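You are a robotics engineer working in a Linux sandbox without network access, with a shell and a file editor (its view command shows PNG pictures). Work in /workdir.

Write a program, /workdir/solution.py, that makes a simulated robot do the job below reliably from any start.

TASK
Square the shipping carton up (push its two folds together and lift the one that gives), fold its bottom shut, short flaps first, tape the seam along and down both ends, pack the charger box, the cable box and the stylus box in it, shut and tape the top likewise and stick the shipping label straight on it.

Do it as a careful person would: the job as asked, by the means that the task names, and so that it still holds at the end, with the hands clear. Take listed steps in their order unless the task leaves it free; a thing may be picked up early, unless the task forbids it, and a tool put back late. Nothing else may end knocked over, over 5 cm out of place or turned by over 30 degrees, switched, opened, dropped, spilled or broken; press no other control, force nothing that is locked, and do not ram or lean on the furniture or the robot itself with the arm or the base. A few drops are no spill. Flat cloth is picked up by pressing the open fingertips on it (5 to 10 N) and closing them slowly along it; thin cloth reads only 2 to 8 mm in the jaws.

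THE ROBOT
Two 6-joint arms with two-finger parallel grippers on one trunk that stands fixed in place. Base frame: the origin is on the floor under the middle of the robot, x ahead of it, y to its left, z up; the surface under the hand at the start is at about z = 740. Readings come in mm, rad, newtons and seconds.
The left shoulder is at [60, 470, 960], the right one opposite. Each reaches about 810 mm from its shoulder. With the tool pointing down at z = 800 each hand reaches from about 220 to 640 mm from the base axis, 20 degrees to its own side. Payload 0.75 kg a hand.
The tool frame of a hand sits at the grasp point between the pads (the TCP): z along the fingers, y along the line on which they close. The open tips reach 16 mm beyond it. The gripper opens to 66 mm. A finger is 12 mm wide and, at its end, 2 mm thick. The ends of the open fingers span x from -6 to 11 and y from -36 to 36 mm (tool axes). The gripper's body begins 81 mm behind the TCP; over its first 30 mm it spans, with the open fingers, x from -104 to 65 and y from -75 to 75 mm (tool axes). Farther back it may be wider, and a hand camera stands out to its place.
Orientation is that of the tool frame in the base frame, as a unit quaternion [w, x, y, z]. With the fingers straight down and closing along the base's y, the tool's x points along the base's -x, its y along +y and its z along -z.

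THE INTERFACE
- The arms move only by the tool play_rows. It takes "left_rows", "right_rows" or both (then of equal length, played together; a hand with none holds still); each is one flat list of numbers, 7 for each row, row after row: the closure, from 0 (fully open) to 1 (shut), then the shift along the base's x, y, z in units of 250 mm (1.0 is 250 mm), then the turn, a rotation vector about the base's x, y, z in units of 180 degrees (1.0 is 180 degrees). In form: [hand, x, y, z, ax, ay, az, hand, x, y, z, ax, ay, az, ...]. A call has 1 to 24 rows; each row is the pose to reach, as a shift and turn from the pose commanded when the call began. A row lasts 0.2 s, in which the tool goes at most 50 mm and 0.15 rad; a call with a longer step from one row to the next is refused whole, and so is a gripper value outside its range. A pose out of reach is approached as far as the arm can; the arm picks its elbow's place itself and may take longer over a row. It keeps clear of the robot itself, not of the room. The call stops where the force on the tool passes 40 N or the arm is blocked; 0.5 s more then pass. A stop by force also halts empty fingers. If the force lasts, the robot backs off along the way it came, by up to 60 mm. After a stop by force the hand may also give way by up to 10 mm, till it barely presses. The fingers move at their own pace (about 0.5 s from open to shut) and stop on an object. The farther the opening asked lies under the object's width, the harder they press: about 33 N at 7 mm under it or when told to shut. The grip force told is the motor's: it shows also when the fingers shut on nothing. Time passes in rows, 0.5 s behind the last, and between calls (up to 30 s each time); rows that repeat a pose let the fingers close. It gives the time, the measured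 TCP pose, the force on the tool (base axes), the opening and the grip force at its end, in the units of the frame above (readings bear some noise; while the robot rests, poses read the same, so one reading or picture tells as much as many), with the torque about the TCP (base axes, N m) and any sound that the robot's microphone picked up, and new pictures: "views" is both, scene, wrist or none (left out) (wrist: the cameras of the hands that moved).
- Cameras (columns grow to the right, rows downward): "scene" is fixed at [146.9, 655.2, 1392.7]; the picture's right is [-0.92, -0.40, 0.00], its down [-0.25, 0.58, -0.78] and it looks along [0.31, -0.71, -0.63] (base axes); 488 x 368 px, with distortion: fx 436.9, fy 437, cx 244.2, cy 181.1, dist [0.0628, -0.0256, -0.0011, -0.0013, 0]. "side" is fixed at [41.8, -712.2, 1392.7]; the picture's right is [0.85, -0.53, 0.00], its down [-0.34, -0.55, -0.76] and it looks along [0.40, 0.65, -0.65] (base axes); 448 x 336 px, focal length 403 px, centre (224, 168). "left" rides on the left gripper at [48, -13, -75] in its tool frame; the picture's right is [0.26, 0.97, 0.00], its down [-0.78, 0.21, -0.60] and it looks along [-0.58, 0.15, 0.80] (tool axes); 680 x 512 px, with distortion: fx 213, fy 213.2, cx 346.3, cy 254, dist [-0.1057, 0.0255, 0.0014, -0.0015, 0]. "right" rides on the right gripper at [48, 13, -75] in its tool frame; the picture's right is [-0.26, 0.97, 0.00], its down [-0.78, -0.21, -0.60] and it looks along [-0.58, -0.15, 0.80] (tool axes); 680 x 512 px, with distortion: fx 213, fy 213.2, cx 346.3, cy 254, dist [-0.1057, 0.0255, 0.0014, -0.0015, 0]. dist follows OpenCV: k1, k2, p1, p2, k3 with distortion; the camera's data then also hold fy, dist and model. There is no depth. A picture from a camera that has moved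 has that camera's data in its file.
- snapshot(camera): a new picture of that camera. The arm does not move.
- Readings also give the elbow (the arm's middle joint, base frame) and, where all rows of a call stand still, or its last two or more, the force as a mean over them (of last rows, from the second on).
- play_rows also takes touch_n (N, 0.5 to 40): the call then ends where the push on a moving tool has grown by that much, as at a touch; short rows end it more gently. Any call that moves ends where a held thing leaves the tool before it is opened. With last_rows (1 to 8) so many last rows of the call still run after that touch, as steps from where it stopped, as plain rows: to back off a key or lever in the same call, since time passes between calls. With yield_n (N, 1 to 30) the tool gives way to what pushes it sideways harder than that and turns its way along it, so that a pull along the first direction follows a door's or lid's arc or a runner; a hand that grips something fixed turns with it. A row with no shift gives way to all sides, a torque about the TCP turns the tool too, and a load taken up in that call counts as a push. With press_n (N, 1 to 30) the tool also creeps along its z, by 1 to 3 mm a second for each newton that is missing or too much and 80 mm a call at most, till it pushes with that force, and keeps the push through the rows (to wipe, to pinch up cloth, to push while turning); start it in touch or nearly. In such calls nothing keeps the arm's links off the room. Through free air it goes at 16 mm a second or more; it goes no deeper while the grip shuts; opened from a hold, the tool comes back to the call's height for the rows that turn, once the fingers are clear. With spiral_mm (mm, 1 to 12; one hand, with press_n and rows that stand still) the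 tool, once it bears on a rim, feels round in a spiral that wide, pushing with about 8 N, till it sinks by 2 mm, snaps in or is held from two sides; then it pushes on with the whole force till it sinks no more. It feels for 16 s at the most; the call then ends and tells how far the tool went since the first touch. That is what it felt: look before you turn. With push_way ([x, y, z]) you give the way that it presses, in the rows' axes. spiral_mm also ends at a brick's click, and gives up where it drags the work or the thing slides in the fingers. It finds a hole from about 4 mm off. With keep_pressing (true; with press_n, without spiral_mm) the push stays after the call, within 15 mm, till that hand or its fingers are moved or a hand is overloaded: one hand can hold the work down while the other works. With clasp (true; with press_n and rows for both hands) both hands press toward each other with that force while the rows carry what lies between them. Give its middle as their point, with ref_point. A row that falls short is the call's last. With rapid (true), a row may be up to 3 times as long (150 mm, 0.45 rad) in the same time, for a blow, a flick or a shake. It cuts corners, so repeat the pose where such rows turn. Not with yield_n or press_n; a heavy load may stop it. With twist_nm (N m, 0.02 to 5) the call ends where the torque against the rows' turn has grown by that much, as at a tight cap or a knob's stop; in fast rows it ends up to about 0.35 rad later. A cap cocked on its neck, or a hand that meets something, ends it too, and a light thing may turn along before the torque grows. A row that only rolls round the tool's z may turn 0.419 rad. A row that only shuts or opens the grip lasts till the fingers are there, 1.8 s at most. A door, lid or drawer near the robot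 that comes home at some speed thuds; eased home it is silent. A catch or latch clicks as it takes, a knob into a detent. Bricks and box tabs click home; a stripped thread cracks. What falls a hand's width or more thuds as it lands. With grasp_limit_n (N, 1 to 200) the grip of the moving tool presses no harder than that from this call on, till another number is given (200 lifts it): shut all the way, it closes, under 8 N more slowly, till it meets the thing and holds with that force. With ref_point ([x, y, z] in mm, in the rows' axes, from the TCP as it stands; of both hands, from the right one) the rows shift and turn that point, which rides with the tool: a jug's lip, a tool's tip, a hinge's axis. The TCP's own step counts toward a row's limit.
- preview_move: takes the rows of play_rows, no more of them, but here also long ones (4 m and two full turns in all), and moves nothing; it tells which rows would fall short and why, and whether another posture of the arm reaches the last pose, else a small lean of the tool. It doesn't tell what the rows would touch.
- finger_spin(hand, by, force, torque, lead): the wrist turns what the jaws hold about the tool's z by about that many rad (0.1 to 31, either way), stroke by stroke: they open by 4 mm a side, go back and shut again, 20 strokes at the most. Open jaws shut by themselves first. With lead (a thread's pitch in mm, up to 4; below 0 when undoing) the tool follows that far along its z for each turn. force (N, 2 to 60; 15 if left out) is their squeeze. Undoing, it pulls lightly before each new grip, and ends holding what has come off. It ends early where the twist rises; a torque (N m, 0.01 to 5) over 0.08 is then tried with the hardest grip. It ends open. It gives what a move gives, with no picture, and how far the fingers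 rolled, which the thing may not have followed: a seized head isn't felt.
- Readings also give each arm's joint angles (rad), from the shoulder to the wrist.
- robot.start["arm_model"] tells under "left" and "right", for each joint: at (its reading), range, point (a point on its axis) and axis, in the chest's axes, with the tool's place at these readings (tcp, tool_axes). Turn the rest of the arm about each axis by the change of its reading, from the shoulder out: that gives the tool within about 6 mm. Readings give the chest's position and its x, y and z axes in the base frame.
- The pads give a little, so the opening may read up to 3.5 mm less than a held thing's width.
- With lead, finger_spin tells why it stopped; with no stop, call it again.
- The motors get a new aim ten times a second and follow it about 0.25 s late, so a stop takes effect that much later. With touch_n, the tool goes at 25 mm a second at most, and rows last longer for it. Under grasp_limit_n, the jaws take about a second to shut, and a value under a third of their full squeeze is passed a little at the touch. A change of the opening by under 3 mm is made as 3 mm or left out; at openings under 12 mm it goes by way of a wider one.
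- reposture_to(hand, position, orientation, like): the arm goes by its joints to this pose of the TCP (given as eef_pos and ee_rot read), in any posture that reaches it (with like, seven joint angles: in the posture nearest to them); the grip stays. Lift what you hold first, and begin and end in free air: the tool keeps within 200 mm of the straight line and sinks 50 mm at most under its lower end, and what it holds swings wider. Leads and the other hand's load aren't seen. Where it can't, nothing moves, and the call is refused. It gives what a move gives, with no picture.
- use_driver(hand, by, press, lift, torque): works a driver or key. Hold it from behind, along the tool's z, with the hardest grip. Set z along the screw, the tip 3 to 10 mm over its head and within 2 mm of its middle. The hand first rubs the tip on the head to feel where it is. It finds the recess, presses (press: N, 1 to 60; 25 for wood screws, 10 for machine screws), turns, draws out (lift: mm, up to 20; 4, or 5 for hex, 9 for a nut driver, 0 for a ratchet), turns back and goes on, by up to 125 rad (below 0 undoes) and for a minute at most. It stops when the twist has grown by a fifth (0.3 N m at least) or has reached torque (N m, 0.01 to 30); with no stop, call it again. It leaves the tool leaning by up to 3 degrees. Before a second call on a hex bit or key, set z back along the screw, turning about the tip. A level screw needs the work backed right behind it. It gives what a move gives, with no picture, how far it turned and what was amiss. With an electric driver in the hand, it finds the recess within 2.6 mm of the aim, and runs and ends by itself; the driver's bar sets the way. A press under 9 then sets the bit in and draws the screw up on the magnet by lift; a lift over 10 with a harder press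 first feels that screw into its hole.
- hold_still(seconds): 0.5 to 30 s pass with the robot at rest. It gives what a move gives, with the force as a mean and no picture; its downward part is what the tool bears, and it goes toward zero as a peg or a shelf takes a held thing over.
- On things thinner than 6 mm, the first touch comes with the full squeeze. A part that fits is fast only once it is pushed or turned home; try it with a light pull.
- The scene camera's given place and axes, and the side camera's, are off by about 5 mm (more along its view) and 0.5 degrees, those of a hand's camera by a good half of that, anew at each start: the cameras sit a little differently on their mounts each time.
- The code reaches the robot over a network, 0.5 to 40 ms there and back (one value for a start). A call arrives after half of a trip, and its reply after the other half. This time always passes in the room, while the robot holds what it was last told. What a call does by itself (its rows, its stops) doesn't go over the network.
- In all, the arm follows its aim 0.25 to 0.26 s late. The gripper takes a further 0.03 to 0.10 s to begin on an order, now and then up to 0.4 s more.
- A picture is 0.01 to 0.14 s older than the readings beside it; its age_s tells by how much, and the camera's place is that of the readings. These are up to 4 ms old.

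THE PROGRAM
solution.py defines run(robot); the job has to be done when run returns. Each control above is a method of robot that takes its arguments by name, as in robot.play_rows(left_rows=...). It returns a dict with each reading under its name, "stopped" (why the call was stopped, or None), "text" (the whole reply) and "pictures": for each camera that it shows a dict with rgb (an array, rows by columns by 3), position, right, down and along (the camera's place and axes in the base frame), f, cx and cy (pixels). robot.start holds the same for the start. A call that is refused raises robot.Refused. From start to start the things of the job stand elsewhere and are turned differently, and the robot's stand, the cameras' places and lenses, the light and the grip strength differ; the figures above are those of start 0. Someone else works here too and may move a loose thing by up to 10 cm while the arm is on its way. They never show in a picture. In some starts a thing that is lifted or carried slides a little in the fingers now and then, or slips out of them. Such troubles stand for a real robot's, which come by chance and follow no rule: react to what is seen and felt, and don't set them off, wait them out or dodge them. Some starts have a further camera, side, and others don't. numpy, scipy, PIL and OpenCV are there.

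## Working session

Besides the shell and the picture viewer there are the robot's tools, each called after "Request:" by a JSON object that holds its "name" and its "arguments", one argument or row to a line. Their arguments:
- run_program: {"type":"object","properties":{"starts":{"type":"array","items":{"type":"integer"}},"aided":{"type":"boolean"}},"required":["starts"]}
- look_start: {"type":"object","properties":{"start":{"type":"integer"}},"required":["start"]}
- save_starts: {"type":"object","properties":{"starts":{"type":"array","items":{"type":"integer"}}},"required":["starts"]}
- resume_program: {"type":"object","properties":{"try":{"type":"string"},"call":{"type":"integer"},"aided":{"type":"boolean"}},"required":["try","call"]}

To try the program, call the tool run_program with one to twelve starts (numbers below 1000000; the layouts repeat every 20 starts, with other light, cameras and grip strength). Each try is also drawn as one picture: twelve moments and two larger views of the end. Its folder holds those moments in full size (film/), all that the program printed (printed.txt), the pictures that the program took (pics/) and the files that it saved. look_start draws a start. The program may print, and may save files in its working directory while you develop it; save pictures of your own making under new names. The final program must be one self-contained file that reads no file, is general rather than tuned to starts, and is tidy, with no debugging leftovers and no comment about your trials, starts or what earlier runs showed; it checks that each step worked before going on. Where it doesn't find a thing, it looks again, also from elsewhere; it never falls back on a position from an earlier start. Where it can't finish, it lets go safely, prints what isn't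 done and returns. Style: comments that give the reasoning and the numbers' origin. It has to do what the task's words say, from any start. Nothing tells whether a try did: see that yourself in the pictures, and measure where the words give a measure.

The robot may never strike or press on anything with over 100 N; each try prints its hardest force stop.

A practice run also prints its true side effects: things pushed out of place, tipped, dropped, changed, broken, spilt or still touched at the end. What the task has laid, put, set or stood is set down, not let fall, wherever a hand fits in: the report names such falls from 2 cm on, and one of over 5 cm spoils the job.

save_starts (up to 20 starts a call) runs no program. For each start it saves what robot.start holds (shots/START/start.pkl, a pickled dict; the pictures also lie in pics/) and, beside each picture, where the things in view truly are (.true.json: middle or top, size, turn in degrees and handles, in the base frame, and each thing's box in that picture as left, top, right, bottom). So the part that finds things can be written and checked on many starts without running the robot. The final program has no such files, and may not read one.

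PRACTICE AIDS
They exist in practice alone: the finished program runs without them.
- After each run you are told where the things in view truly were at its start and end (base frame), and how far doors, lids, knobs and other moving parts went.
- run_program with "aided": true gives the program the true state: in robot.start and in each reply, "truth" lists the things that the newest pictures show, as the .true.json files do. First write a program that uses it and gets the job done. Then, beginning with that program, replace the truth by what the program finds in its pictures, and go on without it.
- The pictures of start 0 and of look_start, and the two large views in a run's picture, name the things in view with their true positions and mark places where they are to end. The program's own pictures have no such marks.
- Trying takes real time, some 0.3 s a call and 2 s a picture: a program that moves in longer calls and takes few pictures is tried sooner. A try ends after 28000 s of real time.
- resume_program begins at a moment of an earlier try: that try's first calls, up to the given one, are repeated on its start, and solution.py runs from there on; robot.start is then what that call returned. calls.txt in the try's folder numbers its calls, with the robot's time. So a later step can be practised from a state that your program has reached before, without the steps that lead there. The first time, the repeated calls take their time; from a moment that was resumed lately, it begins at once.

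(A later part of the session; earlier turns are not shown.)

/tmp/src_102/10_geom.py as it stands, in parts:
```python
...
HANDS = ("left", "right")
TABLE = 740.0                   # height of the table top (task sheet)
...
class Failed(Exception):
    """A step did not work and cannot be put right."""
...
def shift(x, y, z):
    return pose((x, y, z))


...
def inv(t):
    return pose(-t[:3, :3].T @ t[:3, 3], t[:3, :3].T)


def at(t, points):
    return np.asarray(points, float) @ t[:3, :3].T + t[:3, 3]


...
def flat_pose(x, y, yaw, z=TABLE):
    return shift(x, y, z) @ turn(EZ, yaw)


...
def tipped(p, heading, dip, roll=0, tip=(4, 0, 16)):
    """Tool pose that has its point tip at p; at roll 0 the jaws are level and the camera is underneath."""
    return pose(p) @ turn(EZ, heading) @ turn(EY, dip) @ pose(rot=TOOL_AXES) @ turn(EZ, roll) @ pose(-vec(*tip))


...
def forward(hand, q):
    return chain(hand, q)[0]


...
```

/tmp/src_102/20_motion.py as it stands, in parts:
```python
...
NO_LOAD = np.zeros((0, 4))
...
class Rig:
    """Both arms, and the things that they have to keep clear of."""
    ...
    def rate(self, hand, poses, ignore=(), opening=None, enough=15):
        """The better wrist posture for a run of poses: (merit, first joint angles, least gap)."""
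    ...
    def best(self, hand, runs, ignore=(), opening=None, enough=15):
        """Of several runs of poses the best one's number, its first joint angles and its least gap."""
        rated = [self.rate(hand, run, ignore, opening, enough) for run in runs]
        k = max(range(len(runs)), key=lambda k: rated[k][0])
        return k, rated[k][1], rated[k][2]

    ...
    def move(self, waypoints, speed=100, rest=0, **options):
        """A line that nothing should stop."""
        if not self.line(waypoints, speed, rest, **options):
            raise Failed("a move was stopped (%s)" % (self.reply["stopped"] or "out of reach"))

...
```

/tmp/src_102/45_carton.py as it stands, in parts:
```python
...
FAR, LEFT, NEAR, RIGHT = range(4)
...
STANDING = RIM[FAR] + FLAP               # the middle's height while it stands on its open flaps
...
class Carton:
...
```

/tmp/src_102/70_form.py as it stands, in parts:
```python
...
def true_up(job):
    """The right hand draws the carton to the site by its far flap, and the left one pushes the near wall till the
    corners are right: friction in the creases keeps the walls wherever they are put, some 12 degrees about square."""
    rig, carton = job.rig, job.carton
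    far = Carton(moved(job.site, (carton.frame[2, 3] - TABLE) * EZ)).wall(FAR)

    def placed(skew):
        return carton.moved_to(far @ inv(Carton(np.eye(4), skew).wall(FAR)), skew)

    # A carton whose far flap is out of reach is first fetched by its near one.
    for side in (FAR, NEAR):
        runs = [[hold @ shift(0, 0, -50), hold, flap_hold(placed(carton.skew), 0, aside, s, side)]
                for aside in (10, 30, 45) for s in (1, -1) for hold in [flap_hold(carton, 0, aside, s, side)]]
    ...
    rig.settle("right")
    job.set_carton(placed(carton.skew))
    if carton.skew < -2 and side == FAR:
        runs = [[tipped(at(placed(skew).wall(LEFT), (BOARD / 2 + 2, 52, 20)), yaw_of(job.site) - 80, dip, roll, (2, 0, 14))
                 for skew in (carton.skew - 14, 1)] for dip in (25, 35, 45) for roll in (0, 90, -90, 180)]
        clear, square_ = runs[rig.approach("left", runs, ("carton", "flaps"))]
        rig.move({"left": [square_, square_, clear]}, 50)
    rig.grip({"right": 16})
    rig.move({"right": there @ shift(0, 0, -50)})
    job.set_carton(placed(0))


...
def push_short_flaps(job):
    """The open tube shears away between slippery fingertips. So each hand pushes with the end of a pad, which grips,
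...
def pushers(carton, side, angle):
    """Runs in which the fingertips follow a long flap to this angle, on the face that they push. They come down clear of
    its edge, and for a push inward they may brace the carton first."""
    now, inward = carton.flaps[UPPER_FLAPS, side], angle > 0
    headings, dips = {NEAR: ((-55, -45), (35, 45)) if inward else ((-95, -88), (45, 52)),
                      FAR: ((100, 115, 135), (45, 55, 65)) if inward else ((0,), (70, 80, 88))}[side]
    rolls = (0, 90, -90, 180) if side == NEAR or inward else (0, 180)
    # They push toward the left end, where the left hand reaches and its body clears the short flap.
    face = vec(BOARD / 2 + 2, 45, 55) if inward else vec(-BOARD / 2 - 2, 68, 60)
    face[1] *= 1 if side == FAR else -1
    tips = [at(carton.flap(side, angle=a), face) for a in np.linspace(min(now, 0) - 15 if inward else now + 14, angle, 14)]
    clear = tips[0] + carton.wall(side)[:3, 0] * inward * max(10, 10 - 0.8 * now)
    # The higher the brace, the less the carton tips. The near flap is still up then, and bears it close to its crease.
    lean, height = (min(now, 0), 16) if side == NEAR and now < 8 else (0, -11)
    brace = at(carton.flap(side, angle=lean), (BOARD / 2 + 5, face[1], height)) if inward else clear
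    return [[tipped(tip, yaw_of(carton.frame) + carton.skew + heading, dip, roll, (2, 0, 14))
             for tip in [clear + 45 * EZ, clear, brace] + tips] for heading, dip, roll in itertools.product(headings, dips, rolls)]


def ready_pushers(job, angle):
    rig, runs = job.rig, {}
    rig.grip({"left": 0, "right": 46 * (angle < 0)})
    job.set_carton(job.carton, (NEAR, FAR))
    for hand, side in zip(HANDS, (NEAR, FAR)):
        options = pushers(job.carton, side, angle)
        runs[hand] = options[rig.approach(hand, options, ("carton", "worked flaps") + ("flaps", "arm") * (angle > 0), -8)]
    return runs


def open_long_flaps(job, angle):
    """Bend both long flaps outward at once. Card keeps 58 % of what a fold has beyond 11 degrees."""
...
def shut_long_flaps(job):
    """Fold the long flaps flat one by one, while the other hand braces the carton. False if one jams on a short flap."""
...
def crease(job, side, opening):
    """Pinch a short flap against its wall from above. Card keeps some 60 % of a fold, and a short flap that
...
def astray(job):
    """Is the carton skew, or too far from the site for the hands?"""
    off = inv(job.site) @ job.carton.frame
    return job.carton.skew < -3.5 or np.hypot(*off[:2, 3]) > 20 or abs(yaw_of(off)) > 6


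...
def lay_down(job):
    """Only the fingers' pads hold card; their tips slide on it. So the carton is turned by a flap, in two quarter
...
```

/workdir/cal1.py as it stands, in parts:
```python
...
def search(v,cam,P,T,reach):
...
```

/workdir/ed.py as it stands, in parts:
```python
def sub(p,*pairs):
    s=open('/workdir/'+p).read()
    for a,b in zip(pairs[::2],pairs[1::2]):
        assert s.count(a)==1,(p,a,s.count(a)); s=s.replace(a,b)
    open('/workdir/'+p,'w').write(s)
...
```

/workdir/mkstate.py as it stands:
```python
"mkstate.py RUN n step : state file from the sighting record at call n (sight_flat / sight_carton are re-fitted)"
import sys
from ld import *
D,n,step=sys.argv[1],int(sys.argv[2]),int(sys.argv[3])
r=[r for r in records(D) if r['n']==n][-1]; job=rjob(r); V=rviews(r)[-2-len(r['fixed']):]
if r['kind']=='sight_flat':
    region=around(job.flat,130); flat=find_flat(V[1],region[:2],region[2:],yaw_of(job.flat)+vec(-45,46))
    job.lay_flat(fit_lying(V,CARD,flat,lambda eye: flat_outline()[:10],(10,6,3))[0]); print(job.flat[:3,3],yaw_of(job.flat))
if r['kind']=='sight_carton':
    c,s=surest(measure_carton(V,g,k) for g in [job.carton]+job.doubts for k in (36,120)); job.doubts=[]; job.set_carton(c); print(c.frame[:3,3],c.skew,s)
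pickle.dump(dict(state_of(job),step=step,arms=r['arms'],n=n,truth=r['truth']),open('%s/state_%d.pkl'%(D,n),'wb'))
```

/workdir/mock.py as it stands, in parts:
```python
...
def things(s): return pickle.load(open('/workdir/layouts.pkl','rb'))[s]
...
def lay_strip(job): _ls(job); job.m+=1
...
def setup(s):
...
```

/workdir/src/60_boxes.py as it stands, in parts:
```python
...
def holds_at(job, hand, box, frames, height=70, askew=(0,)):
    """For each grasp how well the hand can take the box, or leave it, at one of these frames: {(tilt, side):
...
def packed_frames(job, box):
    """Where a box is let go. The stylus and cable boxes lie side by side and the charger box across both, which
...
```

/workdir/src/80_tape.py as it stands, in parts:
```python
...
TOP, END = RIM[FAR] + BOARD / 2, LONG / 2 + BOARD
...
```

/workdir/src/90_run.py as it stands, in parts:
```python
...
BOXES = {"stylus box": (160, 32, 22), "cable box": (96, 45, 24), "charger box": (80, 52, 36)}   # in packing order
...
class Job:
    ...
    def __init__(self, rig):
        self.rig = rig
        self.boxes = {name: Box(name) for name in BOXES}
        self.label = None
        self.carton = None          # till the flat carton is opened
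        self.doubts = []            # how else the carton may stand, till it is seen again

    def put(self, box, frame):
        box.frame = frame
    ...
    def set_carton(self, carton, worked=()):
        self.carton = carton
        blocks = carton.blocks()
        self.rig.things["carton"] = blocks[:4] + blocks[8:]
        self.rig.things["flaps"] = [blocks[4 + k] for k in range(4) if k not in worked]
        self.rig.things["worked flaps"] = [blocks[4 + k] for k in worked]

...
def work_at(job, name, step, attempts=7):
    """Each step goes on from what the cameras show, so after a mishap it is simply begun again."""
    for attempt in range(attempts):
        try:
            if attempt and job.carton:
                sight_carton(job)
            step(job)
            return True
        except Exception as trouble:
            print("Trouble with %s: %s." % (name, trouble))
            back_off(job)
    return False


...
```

```bash
cd /workdir && sed -n 136,166p runs/102_start72/out.txt | cut -c1-200; python3 mkstate.py runs/102_start72 415 4 && ./go 5 runs/102_start72/state_415.pkl; python3 mock.py 17 3 | cut -c1-200; sed -n 410,418p runs/102_start72/calls.txt
```

```text
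#342 (-106, -46, 78) roller [  -0. -125.  -60.] phi 75 lean 3 play -2 e [ 3. -4. -1.] C [ 384. -200.] 9 rip
#343 (-243, -45, 40) roller [ -15. -259.  -55.] phi 38 lean 0 play -2 e [ 1. -1. -6.] C [ 384. -200.] 9 snap
#344 (-223, 60, 20) roller [ -11. -241.   54.] phi 18 lean -0 play -2 e [ 4. -1. -5.] C [ 384. -200.] 9 
  #347 STOP stopped in row 17 (right hand): the held thing left the tool; the commanded pose is now the measured one
Trouble with taping the bottom: a move was stopped (stopped in row 17 (right hand): the held thing left the tool; the commanded pose is now the measured one).
#347 TROUBLE Failed('a move was stopped (stopped in row 17 (right hand): the held thing left the tool; the commanded pose is now the measured one)') work_at:2650 tape:2362 lay_strip:2307 return_gun:21
#347  l[ 314  371 1112] e[0 0 0] F[3 0 3] w66 r[ 506 -627 1024] e[0 0 0] F[ 3 -3  1] w0 C [ 307 -209  866] y-81 t90 wall 87?,87 b:94?,94,90?,90 t:0?,0,1?,1?
   gun share 0.27
   gun share 0.17
   gun share 0.25
   carton share 0.80
#409 sight_carton [ 384. -204.  866.] y9 err [ 0 -4  0  0  0 -1] skew -2 (-3) [90 90 90 90] ([90 94 90 95])
   carton share 0.78
#415 sight_carton [ 384. -204.  866.] y9 err [ 0 -4  0  0  0  0] skew -3 (-3) [90 90 90 90] ([90 94 90 95])
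   gaps [ 45  55  65  75  85  95 105 115 125 135 145 155 165]
   approach left 0 of 4 gap 99 [ 1.3  0.7  1.  -0.5  1.   0.8]
   approach right 1 of 4 gap 84 [ 0.4  0.4  1.2  0.1  1.5 -0.5]
#427 spun l e[ 2 -1 -2] F[-12  17   0] r e[ 1 -1  0] F[11  2  0] C [ 383 -210  866] [  0   0 -87] skew -3 [[90, 94, 90, 95], [0, 0, 1, 0]] mf9
   carton share 0.74
#434 sight_carton [ 383. -215.  866.] y93 err [  0  -4   0   0   0 178] skew -3 (-3) [90 90 90 90] ([90 94 90 95])
   gaps [-165 -155 -145 -135 -125 -115 -105  -95  -85  -75  -65  -55  -45]
   approach left 1 of 4 gap 88 [ 1.4  0.8  0.7 -0.5  1.2 -0.8]
   approach right 1 of 4 gap 127 [ 0.4  0.6  1.1  0.1  1.5 -0.5]
#446 spun l e[ 0  0 -2] F[-9 15  2] r e[0 0 0] F[12  1 -1] C [ 375 -210  866] [   0    0 -168] skew -3 [[90, 94, 90, 95], [1, 0, 1, 0]] mf9
   carton share 0.81
#453 sight_carton [ 375. -214.  866.] y12 err [  0  -4   0   0   0 178] skew -2 (-3) [90 90 90 90] ([90 94 90 95])
   gaps [-165 -155 -145 -135 -125 -115 -105  -95  -85  -75  -65  -55  -45]
   gun share 0.25
   gun share 0.06
   gun share 0.23
Trouble with taping the bottom: the tape gun is not found.
[ 384.  -204.   866.5] -2.506068489108193 0.7779960707269156
17 25s ok ["standing it up 5 right ['stand_up:1857', 'robot']"]
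3 13s ok []
410 752.0 s play_rows
411 752.8 s play_rows
412 752.8 s snapshot
413 752.9 s snapshot
414 752.9 s snapshot
415 753.0 s snapshot
416 754.6 s play_rows
417 757.4 s play_rows
418 758.7 s play_rows
```

```bash
cd /workdir && cat > /tmp/feas.py <<'EOF'
import sys; sys.path.insert(0,'/workdir'); sys.argv=sys.argv[:1]+sys.argv[1:]
from mock import *
import mock,copy
L=int(sys.argv[1])
def nothing(self,hand,goal,ignore=(),margin=30):
    a=self.arms[hand]
    if np.ndim(goal)==2:
        goal=self.rate(hand,[goal],ignore)[1]
        if goal is None: raise Failed('travel')
    a.q=a.joints=goal; a.reading=forward(hand,goal)
with contextlib.redirect_stdout(io.StringIO()):
    job=setup(L)
Rig.travel=nothing
g=job.rig
for b in BOXES: g.things.pop(b)
job.site=flat_pose(max(385,job.front+110),-212,10)
Q={h:g.arms[h].q.copy() for h in HANDS}; T0=dict(g.things)
def state(x,y,yaw,turned,flaps,taped=False):
    g.things=dict(T0)
    for h in HANDS: a=g.arms[h]; a.q=a.joints=Q[h].copy(); a.reading=forward(h,a.q); a.load=NO_LOAD
    c=Carton(flat_pose(x,y,yaw,TABLE+(TOP if turned else STANDING)),-1.5); c.flaps[0]=flaps; c.flaps[1]=90*turned; c.taped=taped; job.set_carton(c)
def inside():
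    for b in job.boxes.values():
        if len(holds_at(job,'right',b,packed_frames(job,b),200))<1: raise Failed(b.name)
F=[('ps0',0,(0,0,0,0),lambda:push_short_flaps(job)),('ps1',1,(-22,0,-22,0),lambda:push_short_flaps(job)),
 ('cL0',0,(0,52,0,52),lambda:crease(job,LEFT,21)),('cR0',0,(0,52,0,52),lambda:crease(job,RIGHT,21)),
 ('cL1',1,(-22,52,-22,52),lambda:crease(job,LEFT,21)),('cR1',1,(-22,52,-22,52),lambda:crease(job,RIGHT,21)),
 ('sl0',0,(0,90,0,90),lambda:shut_long_flaps(job)),('sl0o',0,(-15,90,-15,90),lambda:shut_long_flaps(job)),('sl1',1,(-26,90,-26,90),lambda:shut_long_flaps(job)),
 ('ol0',0,(10,90,10,90),lambda:open_long_flaps(job,-35)),('ol1',1,(0,0,0,0),lambda:open_long_flaps(job,-58)),
 ('in',1,(-22,0,-22,0),inside),('tp0',0,(50,90,50,90),lambda:lay_strip(job)),('tp1',1,(50,90,50,90),lambda:lay_strip(job)),
 ('ld',0,(90,90,90,90),lambda:lay_down(job))]
job.m=0
for y in (-232,-212,-192):
  for yaw in (4,10,16):
    for x in (365,385,400,412,424):
        bad=[]
        for n,t,fl,f in F:
            state(x,y,yaw,t,fl)
            with contextlib.redirect_stdout(io.StringIO()):
                try: f()
                except Failed as e: bad.append(n+':'+str(e).split()[1][:1])
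        print(x,y,yaw,' '.join(bad),flush=True)
EOF
export OMP_NUM_THREADS=1 OPENBLAS_NUM_THREADS=1; nohup python3 /tmp/feas.py 17 > /tmp/feas17.txt 2>&1 &
sleep 45; cat /tmp/feas17.txt
```

```text
365 -232 4 
385 -232 4 ps0:l
400 -232 4 ps0:l ps1:l ol0:l
412 -232 4 ps0:l ps1:l ol0:l
424 -232 4 ps0:l ps1:l ol0:l tp0:l
365 -232 10 ol0:r
385 -232 10 
400 -232 10 ps0:l
412 -232 10 ps0:l ol0:l
424 -232 10 ps0:l ps1:l ol0:l
365 -232 16 sl0:l sl0o:l ol0:r
385 -232 16 sl0:l sl0o:l ol0:r
400 -232 16 sl0:l sl0o:l ol0:r
```

Request:
{"name": "resume_program", "arguments": {
  "try": "102_start72",
  "call": 415,
  "aided": true
}}

```text
start 72: the program ran to its end; ended at 1021 s after 161 calls; force stops 0; side effects: none; picture: runs/103_start72/film.png
truly, at the start (base frame, mm): shipping carton middle [455.0, -258.0, 742.0], turned -100.0 degrees; charger box middle [434.0, -39.0, 758.0], turned -106.0 degrees; shipping carton inside top [411.0, -250.0, 818.0], turned -100.0 degrees; cable box middle [408.0, 142.0, 752.0], turned 101.0 degrees; stylus box middle [320.0, 25.0, 751.0], turned -88.0 degrees; shipping label middle [535.0, 45.0, 815.0], turned -90.0 degrees; shipping carton back bottom flap middle [340.0, -390.0, 751.0], turned to 0.0 degrees (shut 90.0, open 0.0); shipping carton back wall middle [428.0, -406.0, 751.0], turned to 178.0 degrees (shut 90.0, open 0.0); shipping carton right bottom flap middle [338.0, -425.0, 744.0], turned to -0.0 degrees (shut 90.0, open 0.0); shipping carton right wall middle [421.0, -441.0, 744.0], turned to 2.0 degrees (shut 90.0, open 0.0); shipping carton front bottom flap middle [367.0, -242.0, 742.0], turned to 0.0 degrees (shut 90.0, open 0.0); shipping carton left bottom flap middle [377.0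, -209.0, 748.0], turned to 0.0 degrees (shut 90.0, open 0.0); shipping carton left wall middle [461.0, -224.0, 748.0], turned to 2.0 degrees (shut 90.0, open 0.0); shipping carton back top flap middle [515.0, -422.0, 751.0], turned to 0.0 degrees (shut 90.0, open 0.0); shipping carton right top flap middle [505.0, -455.0, 744.0], turned to -0.0 degrees (shut 90.0, open 0.0); shipping carton front top flap middle [542.0, -274.0, 742.0], turned to 0.0 degrees (shut 90.0, open 0.0)
truly, at the end (base frame, mm): shipping carton middle [452.0, -186.0, 866.0], turned 104.0 degrees; charger box middle [311.0, 202.0, 758.0], turned 176.0 degrees; shipping carton inside top [378.0, -204.0, 911.0], turned 104.0 degrees; cable box middle [408.0, 142.0, 752.0], turned 101.0 degrees; stylus box middle [353.0, 265.0, 751.0], turned 1.0 degrees; shipping label middle [535.0, 45.0, 815.0], turned -90.0 degrees; shipping carton right bottom flap middle [358.0, -130.0, 910.0], turned to 94.8 degrees (shut 90.0, open 0.0); shipping carton right wall middle [350.0, -92.0, 866.0], turned to 87.4 degrees (shut 90.0, open 0.0); shipping carton left bottom flap middle [396.0, -272.0, 911.0], turned to 93.9 degrees (shut 90.0, open 0.0); shipping carton left wall middle [403.0, -310.0, 866.0], turned to 87.4 degrees (shut 90.0, open 0.0); shipping carton front bottom flap middle [415.0, -195.0, 917.0], turned to 90.4 degrees (shut 90.0, open 0.0); shipping carton back bottom flap middle [339.0, -207.0, 917.0], turned to 90.4 degrees (shut 90.0, open 0.0); shipping carton back wall middle [302.0, -216.0, 866.0], turned to 92.6 degrees (shut 90.0, open 0.0); shipping carton right top flap middle [350.0, -92.0, 782.0], turned to -0.0 degrees (shut 90.0, open 0.0); shipping carton left top flap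 middle [403.0, -309.0, 782.0], turned to 0.3 degrees (shut 90.0, open 0.0); label feeder middle [561.0, 45.0, 777.0], turned -90.0 degrees
truly, parts that move: shipping carton back bottom flap turns from 90 (shut) to 0 (open) degrees: 0 at the start, -2.7 to 90.5 on the way, 90.4 at the end; shipping carton back wall turns from 90 (shut) to 0 (open) degrees: 178 at the start, 46.3 to 178 on the way, 92.6 at the end; shipping carton right bottom flap turns from 90 (shut) to 0 (open) degrees: -0 at the start, -0 to 156.4 on the way, 94.8 at the end; shipping carton right wall turns from 90 (shut) to 0 (open) degrees: 2 at the start, 2 to 133.7 on the way, 87.4 at the end; shipping carton front bottom flap turns from 90 (shut) to 0 (open) degrees: 0 at the start, 0 to 90.4 on the way, 90.4 at the end; shipping carton left bottom flap turns from 90 (shut) to 0 (open) degrees: 0 at the start, 0 to 155 on the way, 93.9 at the end; shipping carton left wall turns from 90 (shut) to 0 (open) degrees: 2 at the start, 2 to 133.7 on the way, 87.4 at the end; shipping carton back top flap turns from 90 (shut) to 0 (open) degrees: 0 at the start, -0.3 to 4.8 on the way, 0.8 at the end
```

```bash
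cd /workdir && grep -v "hold share\|roller" runs/103_start72/out.txt | cut -c1-170 | head -60; cat /tmp/feas17.txt
```

```text
== 4 taping the bottom
   carton share 0.80
#5 sight_carton [ 384. -204.  866.] y9 err [ 0 -4  0  0  0  0] skew -3 (-3) [90 90 90 90] ([90 94 90 95])
   gaps [ 45  55  65  75  85  95 105 115 125 135 145 155 165]
   approach left 0 of 4 gap 99 [ 1.3  0.7  1.  -0.5  1.   0.8]
   approach right 1 of 4 gap 84 [ 0.4  0.5  1.2  0.1  1.5 -0.5]
#20 spun l e[-2  0 -1] F[-12  17   1] r e[1 0 0] F[12  2 -1] C [ 383 -209  866] [  0   0 -87] skew -3 [[90, 94, 90, 95], [0, 0, 1, 0]] mf9
   carton share 0.75
#27 sight_carton [ 383. -214.  866.] y93 err [  0  -4   0   0   0 178] skew -3 (-3) [90 90 90 90] ([90 94 90 95])
   gaps [-165 -155 -145 -135 -125 -115 -105  -95  -85  -75  -65  -55  -45]
   approach left 1 of 4 gap 88 [ 1.4  0.8  0.7 -0.5  1.2 -0.8]
   approach right 1 of 4 gap 127 [ 0.4  0.6  1.1  0.1  1.5 -0.5]
#37 spun l e[-1  0  1] F[-8 12  1] r e[ 0 -1 -1] F[12  3 -2] C [ 376 -210  866] [   0    0 -168] skew -3 [[90, 94, 90, 95], [1, 0, 1, 0]] mf9
   carton share 0.82
#44 sight_carton [ 376. -214.  866.] y12 err [  0  -4   0   0   0 178] skew -2 (-3) [90 90 90 90] ([90 94 90 95])
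   gaps [-165 -155 -145 -135 -125 -115 -105  -95  -85  -75  -65  -55  -45]
   gun share 0.53
#64 seek_gun err 6 -2 0.9
   approach right 31 of 40 gap 105 [-0.2  0.7  1.1 -0.2  1.5  0.5]
   gun share 0.78
#87 seek_gun err 2 -4 -1.0
   approach right 0 of 2 gap 104 [-0.1  0.1  2.1 -0.   0.9  1.7]
   gun share 0.84
#90 sight_gun err 1 -4 -1.2
   gun share 0.88
#95 sight_gun err -0 -4 -1.1
   carton share 0.81
#112 sight_carton [ 376. -215.  866.] y11 err [  0  -5   0   0   0 178] skew -2 (-3) [90 90 90 90] ([90 94 90 95])
   approach left 0 of 4 gap 150 [ 1.   0.6  1.1  0.4  0.7 -0.5]
   gun share 0.78
#154 sight_gun err -8 -5 -0.1
   carton share 0.74
#160 sight_carton [ 377. -205.  866.] y13 err [  0  -4   0   0   0 179] skew -3 (-3) [90 90 90 90] ([90 94 90 95])
   gaps []
   cpu 12 t 1020 saved at 575
365 -232 4 
385 -232 4 ps0:l
400 -232 4 ps0:l ps1:l ol0:l
412 -232 4 ps0:l ps1:l ol0:l
424 -232 4 ps0:l ps1:l ol0:l tp0:l
365 -232 10 ol0:r
385 -232 10 
400 -232 10 ps0:l
412 -232 10 ps0:l ol0:l
424 -232 10 ps0:l ps1:l ol0:l
365 -232 16 sl0:l sl0o:l ol0:r
385 -232 16 sl0:l sl0o:l ol0:r
400 -232 16 sl0:l sl0o:l ol0:r
412 -232 16 ps0:l sl0:l sl0o:l sl1:l ol0:l
424 -232 16 ps0:l sl0:l sl0o:l sl1:l ol0:l
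365 -212 4 ol0:r
385 -212 4 ol0:r
400 -212 4 
412 -212 4 ps0:l
424 -212 4 ps0:l
365 -212 10 
385 -212 10 
400 -212 10 ol0:r
412 -212 10 
424 -212 10 sl0o:r
365 -212 16 
385 -212 16 
400 -212 16 ol0:r
412 -212 16 sl0o:r ol0:r
424 -212 16 sl0o:r sl1:r ol0:r
365 -192 4 ol0:r
385 -192 4 ol0:r
400 -192 4 ol0:r
412 -192 4 ol0:r
424 -192 4 ol0:r
365 -192 10 
385 -192 10 ol0:r
400 -192 10 ol0:r
412 -192 10 ol0:r
424 -192 10 sl0o:r sl1:r ol0:r
365 -192 16 
385 -192 16 ol0:r
400 -192 16 ol0:r
412 -192 16 sl0o:r sl1:r ol0:r
424 -192 16 sl0o:r sl1:r ol0:r
```

```bash
cd /workdir && sed -i 's/^job.m=0$/job.m=0\nif len(sys.argv)>2: exec(open(sys.argv[2]).read()); sys.exit()/' /tmp/feas.py && cat > /tmp/f2.py <<'EOF'
_ap=Rig.approach
def ap(self,hand,runs,ignore=(),least=0,opening=None):
    try: return _ap(self,hand,runs,ignore,least,opening)
    except Failed:
        W=[why(self,hand,r,ignore)+(k,) for k,r in enumerate(runs)]
        print(hand,[(w[2],w[1]) for w in sorted(W,reverse=True)[:4]],file=sys.stderr); raise
Rig.approach=ap
D={f[0]:f for f in F}
for x,y,yaw,n in [(400,-232,10,'ps0'),(412,-212,4,'ps0'),(385,-232,16,'sl0'),(400,-212,10,'ol0'),(385,-192,10,'ol0'),(365,-212,4,'ol0'),(412,-232,10,'ol0'),(412,-192,16,'sl1'),(424,-212,10,'sl0o')]:
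    _,t,fl,f=D[n]; state(x,y,yaw,t,fl); print(x,y,yaw,n,file=sys.stderr,end=' ')
    with contextlib.redirect_stdout(io.StringIO()):
        try: f()
        except Failed as e: pass
EOF
python3 /tmp/feas.py 17 /tmp/f2.py; grep -h "approach right . of 6 \|approach right .* of 36\|approach left .* of 16" runs/10[012]_*/out.txt | awk '{print $2,$3,$5}' | sort | uniq -c | sort -k2,2 -k4,4n -k1,1nr
```

```text
     39 left 0 16
     23 left 7 16
      5 left 10 16
      5 left 4 16
      4 left 2 16
      3 left 11 16
      3 left 3 16
      3 left 6 16
      2 left 8 16
      2 left 9 16
     43 right 4 6
      6 right 5 6
      1 right 2 6
     30 right 1 36
      8 right 0 36
      4 right 8 36
      1 right 3 36
      1 right 4 36
      1 right 9 36400 -232 10 ps0 left [(0, 'j2 0.02@13 w0.66 label 164@15/16'), (1, 'j2 -0.01@13 w0.67 label 163@15/16'), (2, 'j2 -0.61@13 w0.79 table 165@15/16'), (3, 'j2 -0.62@13 w0.80 robot 163@15/16')]
412 -212 4 ps0 left [(0, 'j2 0.02@13 w0.80 label 148@15/16'), (1, 'j2 -0.02@13 w0.81 label 145@15/16'), (2, 'j2 -0.60@13 w0.90 label 152@15/16'), (3, 'j2 -0.62@13 w0.91 label 152@15/16')]
385 -232 16 sl0 left [(3, 'j2 -0.19@0 w0.69 robot 72@4/20'), (2, 'j2 -0.19@0 w0.69 robot 93@4/20'), (1, 'j2 -0.29@0 w0.70 robot 92@4/20'), (0, 'j2 -0.30@0 w0.70 robot 95@4/20')]
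400 -212 10 ol0 right [(1, 'j5 0.56@17 w1.11 flaps 53@2/18'), (0, 'j2 0.57@17 w1.12 flaps 53@2/18'), (3, 'j2 0.35@17 w1.32 flaps 53@2/18'), (2, 'j2 0.32@17 w1.33 flaps 53@2/18')]
385 -192 10 ol0 right [(1, 'j2 0.58@17 w1.13 flaps 53@2/18'), (0, 'j2 0.55@17 w1.14 flaps 53@2/18'), (3, 'j2 0.33@17 w1.33 flaps 53@2/18'), (2, 'j2 0.30@17 w1.34 flaps 53@2/18')]
365 -212 4 ol0 right [(3, 'j2 0.53@17 w1.30 flaps 53@2/18'), (0, 'j2 0.71@17 w1.13 flaps 53@2/18'), (1, 'j5 0.72@17 w1.12 flaps 53@2/18'), (2, 'j2 0.51@17 w1.30 flaps 53@2/18')]
412 -232 10 ol0 left [(11, 'j2 -0.01@0 w0.72 flaps 52@2/18'), (9, 'j2 -0.03@0 w0.72 flaps 52@2/18'), (10, 'j2 -0.05@0 w0.73 flaps 52@2/18'), (8, 'j2 -0.08@0 w0.74 flaps 52@2/18')]
412 -192 16 sl1 right [(2, 'j2 -0.06@0 w1.15 label 75@4/23'), (3, 'j2 -0.09@0 w1.15 feeder 75@3/23'), (0, 'j2 -0.10@0 w1.15 feeder 75@3/23'), (1, 'j2 -0.14@0 w1.15 label 75@4/23')]
424 -212 10 sl0o right [(2, 'j2 -0.00@0 w1.23 label 134@5/22'), (3, 'j2 -0.02@0 w1.23 label 134@5/22'), (0, 'j2 -0.04@0 w1.23 label 134@5/22'), (1, 'j2 -0.07@0 w1.23 label 134@5/22')]
```

```bash
cd /workdir && for d in runs/09[0-9]_* runs/10[0-2]_*; do grep -H "lags" $d/out.txt; done | python3 -c "
import sys,re
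n=0
for l in sys.stdin:
    m=re.search(r'lags \[\s*([-\d.]+)\s+([-\d.]+)',l); a,b=map(float,m.groups()); n+=1
    if abs(a-b)>14: print(l.split(':')[0],a,b)
print(n)"; grep -H "approach right . of 6 gap" runs/09[0-9]_*/out.txt runs/10[0-2]_*/out.txt | awk '{print $8}' | sort -n | uniq -c | head -20 | tr '\n' ';'; grep -H "no room" runs/09[0-9]_*/out.txt runs/10[0-2]_*/out.txt | grep TROUBLE | sed 's/work_at:[0-9]* //; s/#[0-9]* TROUBLE//' | sort | uniq -c
```

```text
runs/091_start31/out.txt -0.8 15.5
runs/092_start32/out.txt -0.7 13.7
runs/094_start37/out.txt -0.3 14.0
runs/101_start63/out.txt -3.2 15.2
runs/101_start63/out.txt -1.7 14.2
163
      1 -8;      1 1;      1 3;      4 4;     13 5;     13 6;      5 7;      2 8;      1 9;      1 10;      1 29;      1 31;      1 34;      1 36;      1 56;      1 57;      1 66;      1 67;      1 73;      1 79;      3 runs/091_start27/out.txt: Failed('the right hand has no room') tape:2195 lay_strip:2132 take_gun:2000 approach:458
      7 runs/094_start30/out.txt: Failed('the left hand has no room') square:2548 open_up:1739 approach:458
      7 runs/101_start77/out.txt: Failed('the right hand has no room') stand_up:1800 approach:465
      7 runs/102_start77/out.txt: Failed('the right hand has no room') fold_shut:1997 shut_long_flaps:1934 ready_pushers:1918 approach:465
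```

```bash
cd /workdir && grep -n -A22 "lags \[-3.2" runs/101_start63/out.txt | cut -c1-190; grep -n -B3 -A12 "gap -8" runs/09[0-9]_*/out.txt runs/10[0-2]_*/out.txt | cut -c1-200 | head -40
```

```text
75:   lags [-3.2 15.2] {'right': array([-5. ,  2.5, -5.7]), 'left': array([14. ,  7.1, -4.3])}
76-#249 led l e[-28 -15   8] F[ -6 -21  -1] r e[ 8 -3  7] F[23  5  3] C [ 382 -219  866] [0 0 8] skew -3 [[22, 95, 7, 95], [1, 0, 3, 0]] mf1
77-   carton share 0.76
78-#257 sight_carton [ 387. -217.  866.] y5 err [-4  0  0  0  0 -1] skew -1 (-1) [ 7 96  3 96] ([ 7 95  2 95])
79-   approach left 10 of 16 gap 59 [1.1 0.7 0.8 0.3 0.9 1. ]
80-   approach right 4 of 6 gap -8 [ 0.7  0.5  1.  -0.   1.6  0.6]
81-#267 pushed l e[19  4  9] F[ 14 -14   4] r e[-19  23   4] F[-24 -16  -4] C [ 395 -210  866] [0 0 9] skew 0 [[-22, 95, -22, 95], [2, 0, 1, 0]] mf1
82-   carton share 0.84
83-#275 sight_carton [ 385. -212.  866.] y11 err [-3  0  0  0  0  0] skew -2 (-2) [ -7  95 -10  95] ([ -9  95 -10  95])
84-   approach right 1 of 4 gap 135 [ 0.4  0.1  1.7 -0.   1.4  0.2]
85-#282 down l e[ 0 -1 -3] F[ 5 -1  1] r e[0 0 2] F[2 3 7] C [ 388 -212  866] [ 0  0 11] skew -2 [[-9, 95, -10, 140], [1, 0, 1, 0]] mf1
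86-  #283 STOP stopped in row 1 (right hand): the held thing left the tool; the commanded pose is now the measured one
87-#283 pinched l e[-1  0  0] F[2 0 3] r e[-1  0  0] F[1 0 1] C [ 392 -216  866] [ 0  0 10] skew -3 [[-8, 95, -10, 164], [2, 0, 1, 0]] mf1
88-   carton share 0.81
89-#292 sight_carton [ 387. -217.  866.] y10 err [-4  0  0  0  0  0] skew -2 (-2) [ -7  96 -10 100] ([ -8  95 -10 100])
90-   approach right 2 of 4 gap 135 [0.8 0.3 1.3 0.1 1.4 0.6]
91-#299 down l e[-3  0  0] F[ 5 -3  1] r e[-2  1  3] F[ -9 -11   2] C [ 391 -215  866] [0 0 9] skew -3 [[-8, 142, -10, 100], [1, 0, 1, 0]] mf1
92-  #300 STOP stopped in row 1 (right hand): the held thing left the tool; the commanded pose is now the measured one
93-#300 pinched l e[0 1 0] F[-2  2 -5] r e[0 0 0] F[-4 -3 -2] C [ 388 -211  866] [0 0 7] skew 1 [[-8, 166, -10, 100], [1, 0, 1, 0]] mf1
94-   carton share 0.85
95-#309 sight_carton [ 384. -210.  866.] y7 err [-3  0  0  0  0  0] skew 1 (0) [ -6 101  -9 100] ([ -8 101 -10 100])
96-   approach left 0 of 16 gap 96 [ 1.4  0.6  1.  -0.7  0.7  0.9]
97-   approach right 1 of 36 gap 137 [ 0.4  0.6  1.1  0.8  1.5 -0.1]
runs/101_start63/out.txt-77-   carton share 0.76
runs/101_start63/out.txt-78-#257 sight_carton [ 387. -217.  866.] y5 err [-4  0  0  0  0 -1] skew -1 (-1) [ 7 96  3 96] ([ 7 95  2 95])
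runs/101_start63/out.txt-79-   approach left 10 of 16 gap 59 [1.1 0.7 0.8 0.3 0.9 1. ]
runs/101_start63/out.txt:80:   approach right 4 of 6 gap -8 [ 0.7  0.5  1.  -0.   1.6  0.6]
runs/101_start63/out.txt-81-#267 pushed l e[19  4  9] F[ 14 -14   4] r e[-19  23   4] F[-24 -16  -4] C [ 395 -210  866] [0 0 9] skew 0 [[-22, 95, -22, 95], [2, 0, 1, 0]] mf1
runs/101_start63/out.txt-82-   carton share 0.84
runs/101_start63/out.txt-83-#275 sight_carton [ 385. -212.  866.] y11 err [-3  0  0  0  0  0] skew -2 (-2) [ -7  95 -10  95] ([ -9  95 -10  95])
runs/101_start63/out.txt-84-   approach right 1 of 4 gap 135 [ 0.4  0.1  1.7 -0.   1.4  0.2]
runs/101_start63/out.txt-85-#282 down l e[ 0 -1 -3] F[ 5 -1  1] r e[0 0 2] F[2 3 7] C [ 388 -212  866] [ 0  0 11] skew -2 [[-9, 95, -10, 140], [1, 0, 1, 0]] mf1
runs/101_start63/out.txt-86-  #283 STOP stopped in row 1 (right hand): the held thing left the tool; the commanded pose is now the measured one
runs/101_start63/out.txt-87-#283 pinched l e[-1  0  0] F[2 0 3] r e[-1  0  0] F[1 0 1] C [ 392 -216  866] [ 0  0 10] skew -3 [[-8, 95, -10, 164], [2, 0, 1, 0]] mf1
runs/101_start63/out.txt-88-   carton share 0.81
runs/101_start63/out.txt-89-#292 sight_carton [ 387. -217.  866.] y10 err [-4  0  0  0  0  0] skew -2 (-2) [ -7  96 -10 100] ([ -8  95 -10 100])
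runs/101_start63/out.txt-90-   approach right 2 of 4 gap 135 [0.8 0.3 1.3 0.1 1.4 0.6]
runs/101_start63/out.txt-91-#299 down l e[-3  0  0] F[ 5 -3  1] r e[-2  1  3] F[ -9 -11   2] C [ 391 -215  866] [0 0 9] skew -3 [[-8, 142, -10, 100], [1, 0, 1, 0]] mf1
runs/101_start63/out.txt-92-  #300 STOP stopped in row 1 (right hand): the held thing left the tool; the commanded pose is now the measured one
```

```bash
cd /workdir && cat > /tmp/f3.py <<'EOF'
for x,y,yaw in [(385,-212,10),(400,-205,8)]:
 for fl in [(0,90,0,90),(7,90,3,90),(15,90,3,90),(15,90,15,90),(50,90,10,90)]:
    state(x,y,yaw,0,fl); c=job.carton; g.arms['left'].opening=0; g.arms['right'].opening=46; job.set_carton(c,(NEAR,FAR))
    Lo=pushers(c,NEAR,-35); Ro=pushers(c,FAR,-35); ig=('carton','worked flaps')
    k,q,gp=g.best('left',Lo,ig); row=[]
    for kk,run in enumerate(Lo):
        m,q,gp=g.rate('left',run,ig)
        if q is None: continue
        old=g.arms['left'].q; g.arms['left'].q=q
        r=g.best('right',Ro,ig); row.append('%s%d:%.0f(%d)'%('*'*(kk==k),kk,r[2],r[0])); g.arms['left'].q=old
    print(x,y,fl,' '.join(row))
    k,q,gp=g.best('left',Lo,ig); g.arms['left'].q=q; row=[]
    for h in (-20,0,20,40,60):
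      for dip in (75,88):
        for roll in (0,180):
            run=[tipped(at(p,(2,0,14)),yaw+h,dip,roll,(2,0,14)) for p in Ro[0]]
            row.append('%d/%d/%d:%.0f'%(h,dip,roll,g.rate('right',run,ig)[2]))
    print('      ',' '.join(row))
EOF
python3 /tmp/feas.py 17 /tmp/f3.py
```

```text
385 -212 (0, 90, 0, 90) 0:8(4) 1:20(4) 2:-15(4) 3:11(4) *8:19(4) 9:14(2) 10:-1(4) 11:19(4) 13:21(4) 14:-8(4) 15:15(4)
       -20/75/0:-12 -20/75/180:-29 -20/88/0:8 -20/88/180:-14 0/75/0:-6 0/75/180:-17 0/88/0:17 0/88/180:-4 20/75/0:-11 20/75/180:-11 20/88/0:1 20/88/180:-7 40/75/0:1 40/75/180:9 40/88/0:-7 40/88/180:-4 60/75/0:17 60/75/180:19 60/88/0:-0 60/88/180:10
385 -212 (7, 90, 3, 90) 0:-1(4) 1:12(4) 2:-22(4) 3:2(4) *8:10(4) 9:16(4) 10:-8(4) 11:10(4) 13:14(4) 14:-15(4) 15:6(4)
       -20/75/0:-16 -20/75/180:-28 -20/88/0:5 -20/88/180:-22 0/75/0:-14 0/75/180:-23 0/88/0:8 0/88/180:-8 20/75/0:-15 20/75/180:-12 20/88/0:-7 20/88/180:-13 40/75/0:-0 40/75/180:3 40/88/0:-12 40/88/180:-7 60/75/0:10 60/75/180:13 60/88/0:-2 60/88/180:10
385 -212 (15, 90, 3, 90) 0:-8(4) 1:6(4) 2:-24(1) 3:-4(4) *8:3(4) 9:9(4) 10:-12(4) 11:5(4) 13:8(4) 14:-20(4) 15:1(4)
       -20/75/0:-19 -20/75/180:-32 -20/88/0:4 -20/88/180:-26 0/75/0:-19 0/75/180:-26 0/88/0:1 0/88/180:-11 20/75/0:-16 20/75/180:-11 20/88/0:-13 20/88/180:-17 40/75/0:1 40/75/180:-2 40/88/0:-15 40/88/180:-8 60/75/0:7 60/75/180:11 60/88/0:-2 60/88/180:5
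385 -212 (15, 90, 15, 90) 0:-18(4) 1:-5(4) 2:-23(1) 3:-13(4) *8:-7(4) 9:-1(4) 10:-18(2) 11:-5(4) 13:-4(4) 15:-11(4)
       -20/75/0:-23 -20/75/180:-28 -20/88/0:1 -20/88/180:-33 0/75/0:-25 0/75/180:-28 0/88/0:-8 0/88/180:-19 20/75/0:-16 20/75/180:-14 20/88/0:-20 20/88/180:-20 40/75/0:-10 40/75/180:-10 40/88/0:-16 40/88/180:-6 60/75/0:-3 60/75/180:2 60/88/0:-6 60/88/180:-5
385 -212 (50, 90, 10, 90) 0:-30(3) 1:-20(4) 2:-23(1) 3:-24(2) *8:-21(4) 9:-14(4) 10:-17(4) 11:-14(4) 13:-17(4) 15:-21(4)
       -20/75/0:-42 -20/75/180:-46 -20/88/0:-16 -20/88/180:-28 0/75/0:-31 0/75/180:-33 0/88/0:-22 0/88/180:-28 20/75/0:-28 20/75/180:-36 20/88/0:-25 20/88/180:-18 40/75/0:-26 40/75/180:-23 40/88/0:-21 40/88/180:-inf 60/75/0:-12 60/75/180:-3 60/88/0:-25 60/88/180:-16
400 -205 (0, 90, 0, 90) 0:-7(2) 1:9(2) 2:-26(2) 3:-3(2) 8:4(2) 9:14(2) *10:-11(2) 11:9(2) 13:12(2) 15:4(2)
       -20/75/0:-9 -20/75/180:-29 -20/88/0:-inf -20/88/180:-inf 0/75/0:-16 0/75/180:-18 0/88/0:-inf 0/88/180:-inf 20/75/0:-6 20/75/180:-3 20/88/0:-inf 20/88/180:-10 40/75/0:8 40/75/180:3 40/88/0:-inf 40/88/180:3 60/75/0:11 60/75/180:14 60/88/0:-inf 60/88/180:-inf
400 -205 (7, 90, 3, 90) 0:-16(2) 1:-1(2) 2:-26(0) 3:-11(2) 8:-5(2) 9:5(2) *10:-16(2) 11:1(2) 13:3(2) 15:-5(2)
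       -20/75/0:-15 -20/75/180:-38 -20/88/0:-inf -20/88/180:-inf 0/75/0:-18 0/75/180:-16 0/88/0:-inf 0/88/180:-inf 20/75/0:-7 20/75/180:-3 20/88/0:-inf 20/88/180:-10 40/75/0:-1 40/75/180:-5 40/88/0:-inf 40/88/180:-inf 60/75/0:4 60/75/180:9 60/88/0:-inf 60/88/180:-inf
400 -205 (15, 90, 3, 90) 0:-23(2) 1:-8(2) 2:-24(1) 3:-16(2) 8:-11(2) 9:-1(2) *10:-17(0) 11:-4(2) 13:-5(2) 15:-11(2)
       -20/75/0:-19 -20/75/180:-43 -20/88/0:-inf -20/88/180:-inf 0/75/0:-17 0/75/180:-18 0/88/0:-inf 0/88/180:-inf 20/75/0:-8 20/75/180:-8 20/88/0:-inf 20/88/180:-10 40/75/0:-7 40/75/180:-9 40/88/0:-inf 40/88/180:-inf 60/75/0:-0 60/75/180:6 60/88/0:-inf 60/88/180:-inf
400 -205 (15, 90, 15, 90) 0:-30(2) 1:-16(2) 2:-23(1) 3:-22(2) 8:-19(2) 9:-10(2) *10:-18(2) 11:-11(2) 15:-19(2)
       -20/75/0:-22 -20/75/180:-38 -20/88/0:-inf -20/88/180:-inf 0/75/0:-18 0/75/180:-19 0/88/0:-inf 0/88/180:-inf 20/75/0:-10 20/75/180:-20 20/88/0:-inf 20/88/180:-12 40/75/0:-18 40/75/180:-19 40/88/0:-inf 40/88/180:-inf 60/75/0:-8 60/75/180:0 60/88/0:-inf 60/88/180:-inf
400 -205 (50, 90, 10, 90) 0:-30(3) 1:-29(2) 2:-23(1) 3:-24(2) 8:-26(3) 9:-23(2) *10:-19(2) 11:-17(3) 15:-28(2)
       -20/75/0:-34 -20/75/180:-42 -20/88/0:-inf -20/88/180:-inf 0/75/0:-23 0/75/180:-19 0/88/0:-inf 0/88/180:-inf 20/75/0:-16 20/75/180:-22 20/88/0:-inf 20/88/180:-11 40/75/0:-20 40/75/180:-inf 40/88/0:-inf 40/88/180:-inf 60/75/0:-17 60/75/180:-12 60/88/0:-inf 60/88/180:-inf
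```

```bash
cd /workdir && cat > /tmp/e2.py <<'EOF'
import sys; sys.path.insert(0,'/workdir')
from ed import *
sub('src/70_form.py','''    headings, dips = {NEAR: ((-55, -45), (35, 45)) if inward else ((-95, -88), (45, 52)),
                      FAR: ((100, 115, 135), (45, 55, 65)) if inward else ((0,), (70, 80, 88))}[side]
    rolls = (0, 90, -90, 180) if side == NEAR or inward else (0, 180)
''','''    # Between the flaps the hands are close together, so the left one turns its camera away from the right one.
    headings, dips, rolls = {(NEAR, True): ((-55, -45), (35, 45), (0, 90, -90, 180)),
                             (FAR, True): ((100, 115, 135), (45, 55, 65), (0, 90, -90, 180)),
                             (NEAR, False): ((-95, -88), (45, 52), (90, 180)),
                             (FAR, False): ((0,), (70, 80, 88), (0, 180))}[side, inward]
''','''("flaps", "arm") * (angle > 0), -8)]''','''("flaps", "arm") * (angle > 0), -12)]''',
'''    """Is the carton skew, or too far from the site for the hands?"""
    off = inv(job.site) @ job.carton.frame
    return job.carton.skew''','''    """Is the carton skew, or too far from the site for the hands? After a mishap it is taken to be."""
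    off = inv(job.site) @ job.carton.frame
    return job.mishap or job.carton.skew''',
'''    rig.move({"right": there @ shift(0, 0, -50)})
    job.set_carton(placed(0))
''','''    rig.move({"right": there @ shift(0, 0, -50)})
    job.set_carton(placed(0))
''','''    rig, carton = job.rig, job.carton
    far = Carton(''','''    rig, carton, job.mishap = job.rig, job.carton, False
    far = Carton(''')
sub('src/90_run.py','''        try:
            if attempt and job.carton:
''','''        job.mishap = attempt % 2 == 1
        try:
            if attempt and job.carton:
''','''        self.doubts = []            # how else the carton may stand, till it is seen again
''','''        self.doubts = []            # how else the carton may stand, till it is seen again
        self.mishap = False
''')
EOF
python3 /tmp/e2.py; ./go 12 runs/102_start77/state_714.pkl; grep -n "^== 8" -A42 runs/102_start77/out.txt | cut -c1-170
```

```text
288:== 8 folding the top shut
289-   approach left 1 of 4 gap 91 [1.  0.5 1.4 0.6 0.5 0.8]
290-   approach right 0 of 4 gap 92 [ 0.1  0.2  1.7  0.6  1.3 -0.3]
291-#722 pushed l e[ 2 -4 11] F[ 4 -5  7] r e[ 1 -2  4] F[3 0 7] C [ 412 -199  792] [   0    0 -167] skew 3 [[-21, 100, -24, 97], [90, 90, 90, 90]] mf9
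292-   carton share 0.86
293-#730 sight_carton [ 413. -203.  792.] y13 err [  1  -3   0   0   0 179] skew 3 (3) [-23  55 -18  57] ([-21  56 -24  54])
294-   approach right 2 of 4 gap 61 [0.8 0.5 1.3 0.2 1.3 0.5]
295-#737 down l e[-2  1 -4] F[ 5 -2  2] r e[1 0 5] F[ -9 -10   5] C [ 412 -200  792] [   0    0 -167] skew 3 [[-21, 56, -24, 139], [90, 90, 90, 90]] mf9
296-  #738 STOP stopped in row 1 (right hand): the held thing left the tool; the commanded pose is now the measured one
297-#738 pinched l e[0 0 0] F[-3  1 -6] r e[0 0 0] F[-6 -7 -1] C [ 409 -192  792] [   0    0 -167] skew 3 [[-21, 56, -24, 152], [90, 90, 90, 90]] mf9
298-   carton share 0.82
299-#747 sight_carton [ 410. -195.  792.] y13 err [  1  -3   0   0   0 179] skew 3 (3) [-23  95 -17  57] ([-21  56 -24  93])
300-   approach right 1 of 4 gap 61 [0.4 0.2 1.7 0.  1.2 0.1]
301-#752 down l e[ 1  1 -3] F[ 7 -3  2] r e[1 1 3] F[3 3 8] C [ 409 -192  792] [   0    0 -167] skew 3 [[-21, 138, -24, 93], [90, 90, 90, 90]] mf9
302-  #753 STOP stopped in row 1 (right hand): the held thing left the tool; the commanded pose is now the measured one
303-#753 pinched l e[-1  0 -1] F[1 0 2] r e[-1  0  0] F[-4  0  1] C [ 411 -201  792] [   0    0 -167] skew 3 [[-21, 150, -24, 92], [90, 90, 90, 90]] mf9
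304-   carton share 0.82
305-#762 sight_carton [ 412. -201.  792.] y13 err [  2  -2   0   0   0 179] skew 3 (3) [-22  94 -17  92] ([-21  92 -24  92])
306-   approach left 0 of 16 gap 35 [ 1.4  0.8  0.9 -0.9  0.8  1.2]
307-   approach right 0 of 36 gap -inf None
308-Trouble with folding the top shut: the right hand has no room.
309-#765 TROUBLE Failed('the right hand has no room') work_at:2650 fold_shut:1997 shut_long_flaps:1934 ready_pushers:1918 approach:465
310-#765  l[ 265 -185  941] e[ 0  0 -1] F[1 1 3] w0 r[ 403 -446 1062] e[-4 -1 -3] F[ 6 -3 -1] w0 C [ 337 -220  792] y104 t90 wall 87,87 b:89,89,90?,90 t:91,92,-20,-24
311-   carton share 0.82
312-#778 sight_carton [ 412. -201.  792.] y13 err [  2  -2   0   0   0 179] skew 3 (3) [-22  94 -17  92] ([-21  92 -24  92])
313-   approach left 0 of 16 gap 35 [ 1.4  0.8  0.9 -0.9  0.8  1.2]
314-   approach right 0 of 36 gap -inf None
315-Trouble with folding the top shut: the right hand has no room.
316-#780 TROUBLE Failed('the right hand has no room') work_at:2650 fold_shut:1997 shut_long_flaps:1934 ready_pushers:1918 approach:465
317-#780  l[ 265 -186  941] e[0 0 0] F[1 1 3] w0 r[ 408 -455 1061] e[-1 -3 -4] F[-1  1  3] w0 C [ 337 -220  792] y104 t90 wall 87,87 b:89,89,90?,90 t:91,92,-20,-24
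318-   carton share 0.83
319-#793 sight_carton [ 413. -201.  792.] y13 err [  2  -2   0   0   0 179] skew 3 (3) [-22  94 -18  93] ([-21  92 -24  92])
320-   approach left 0 of 16 gap 35 [ 1.4  0.8  0.9 -0.9  0.8  1.2]
321-   approach right 0 of 36 gap -inf None
322-Trouble with folding the top shut: the right hand has no room.
323-#797 TROUBLE Failed('the right hand has no room') work_at:2650 fold_shut:1997 shut_long_flaps:1934 ready_pushers:1918 approach:465
324-#797  l[ 265 -184  942] e[0 0 0] F[ 2 -6  4] w0 r[ 408 -455 1061] e[ 0 -3 -3] F[-2  0  3] w0 C [ 337 -220  792] y104 t90 wall 87,87 b:89,89,90?,90 t:91,92,-20,-24
325-   carton share 0.83
326-#810 sight_carton [ 412. -201.  792.] y13 err [  2  -2   0   0   0 179] skew 3 (3) [-22  94 -17  92] ([-21  92 -24  92])
327-   approach left 0 of 16 gap 35 [ 1.4  0.8  0.9 -0.9  0.8  1.2]
328-   approach right 0 of 36 gap -inf None
329-Trouble with folding the top shut: the right hand has no room.
330-#815 TROUBLE Failed('the right hand has no room') work_at:2650 fold_shut:1997 shut_long_flaps:1934 ready_pushers:1918 approach:465
```

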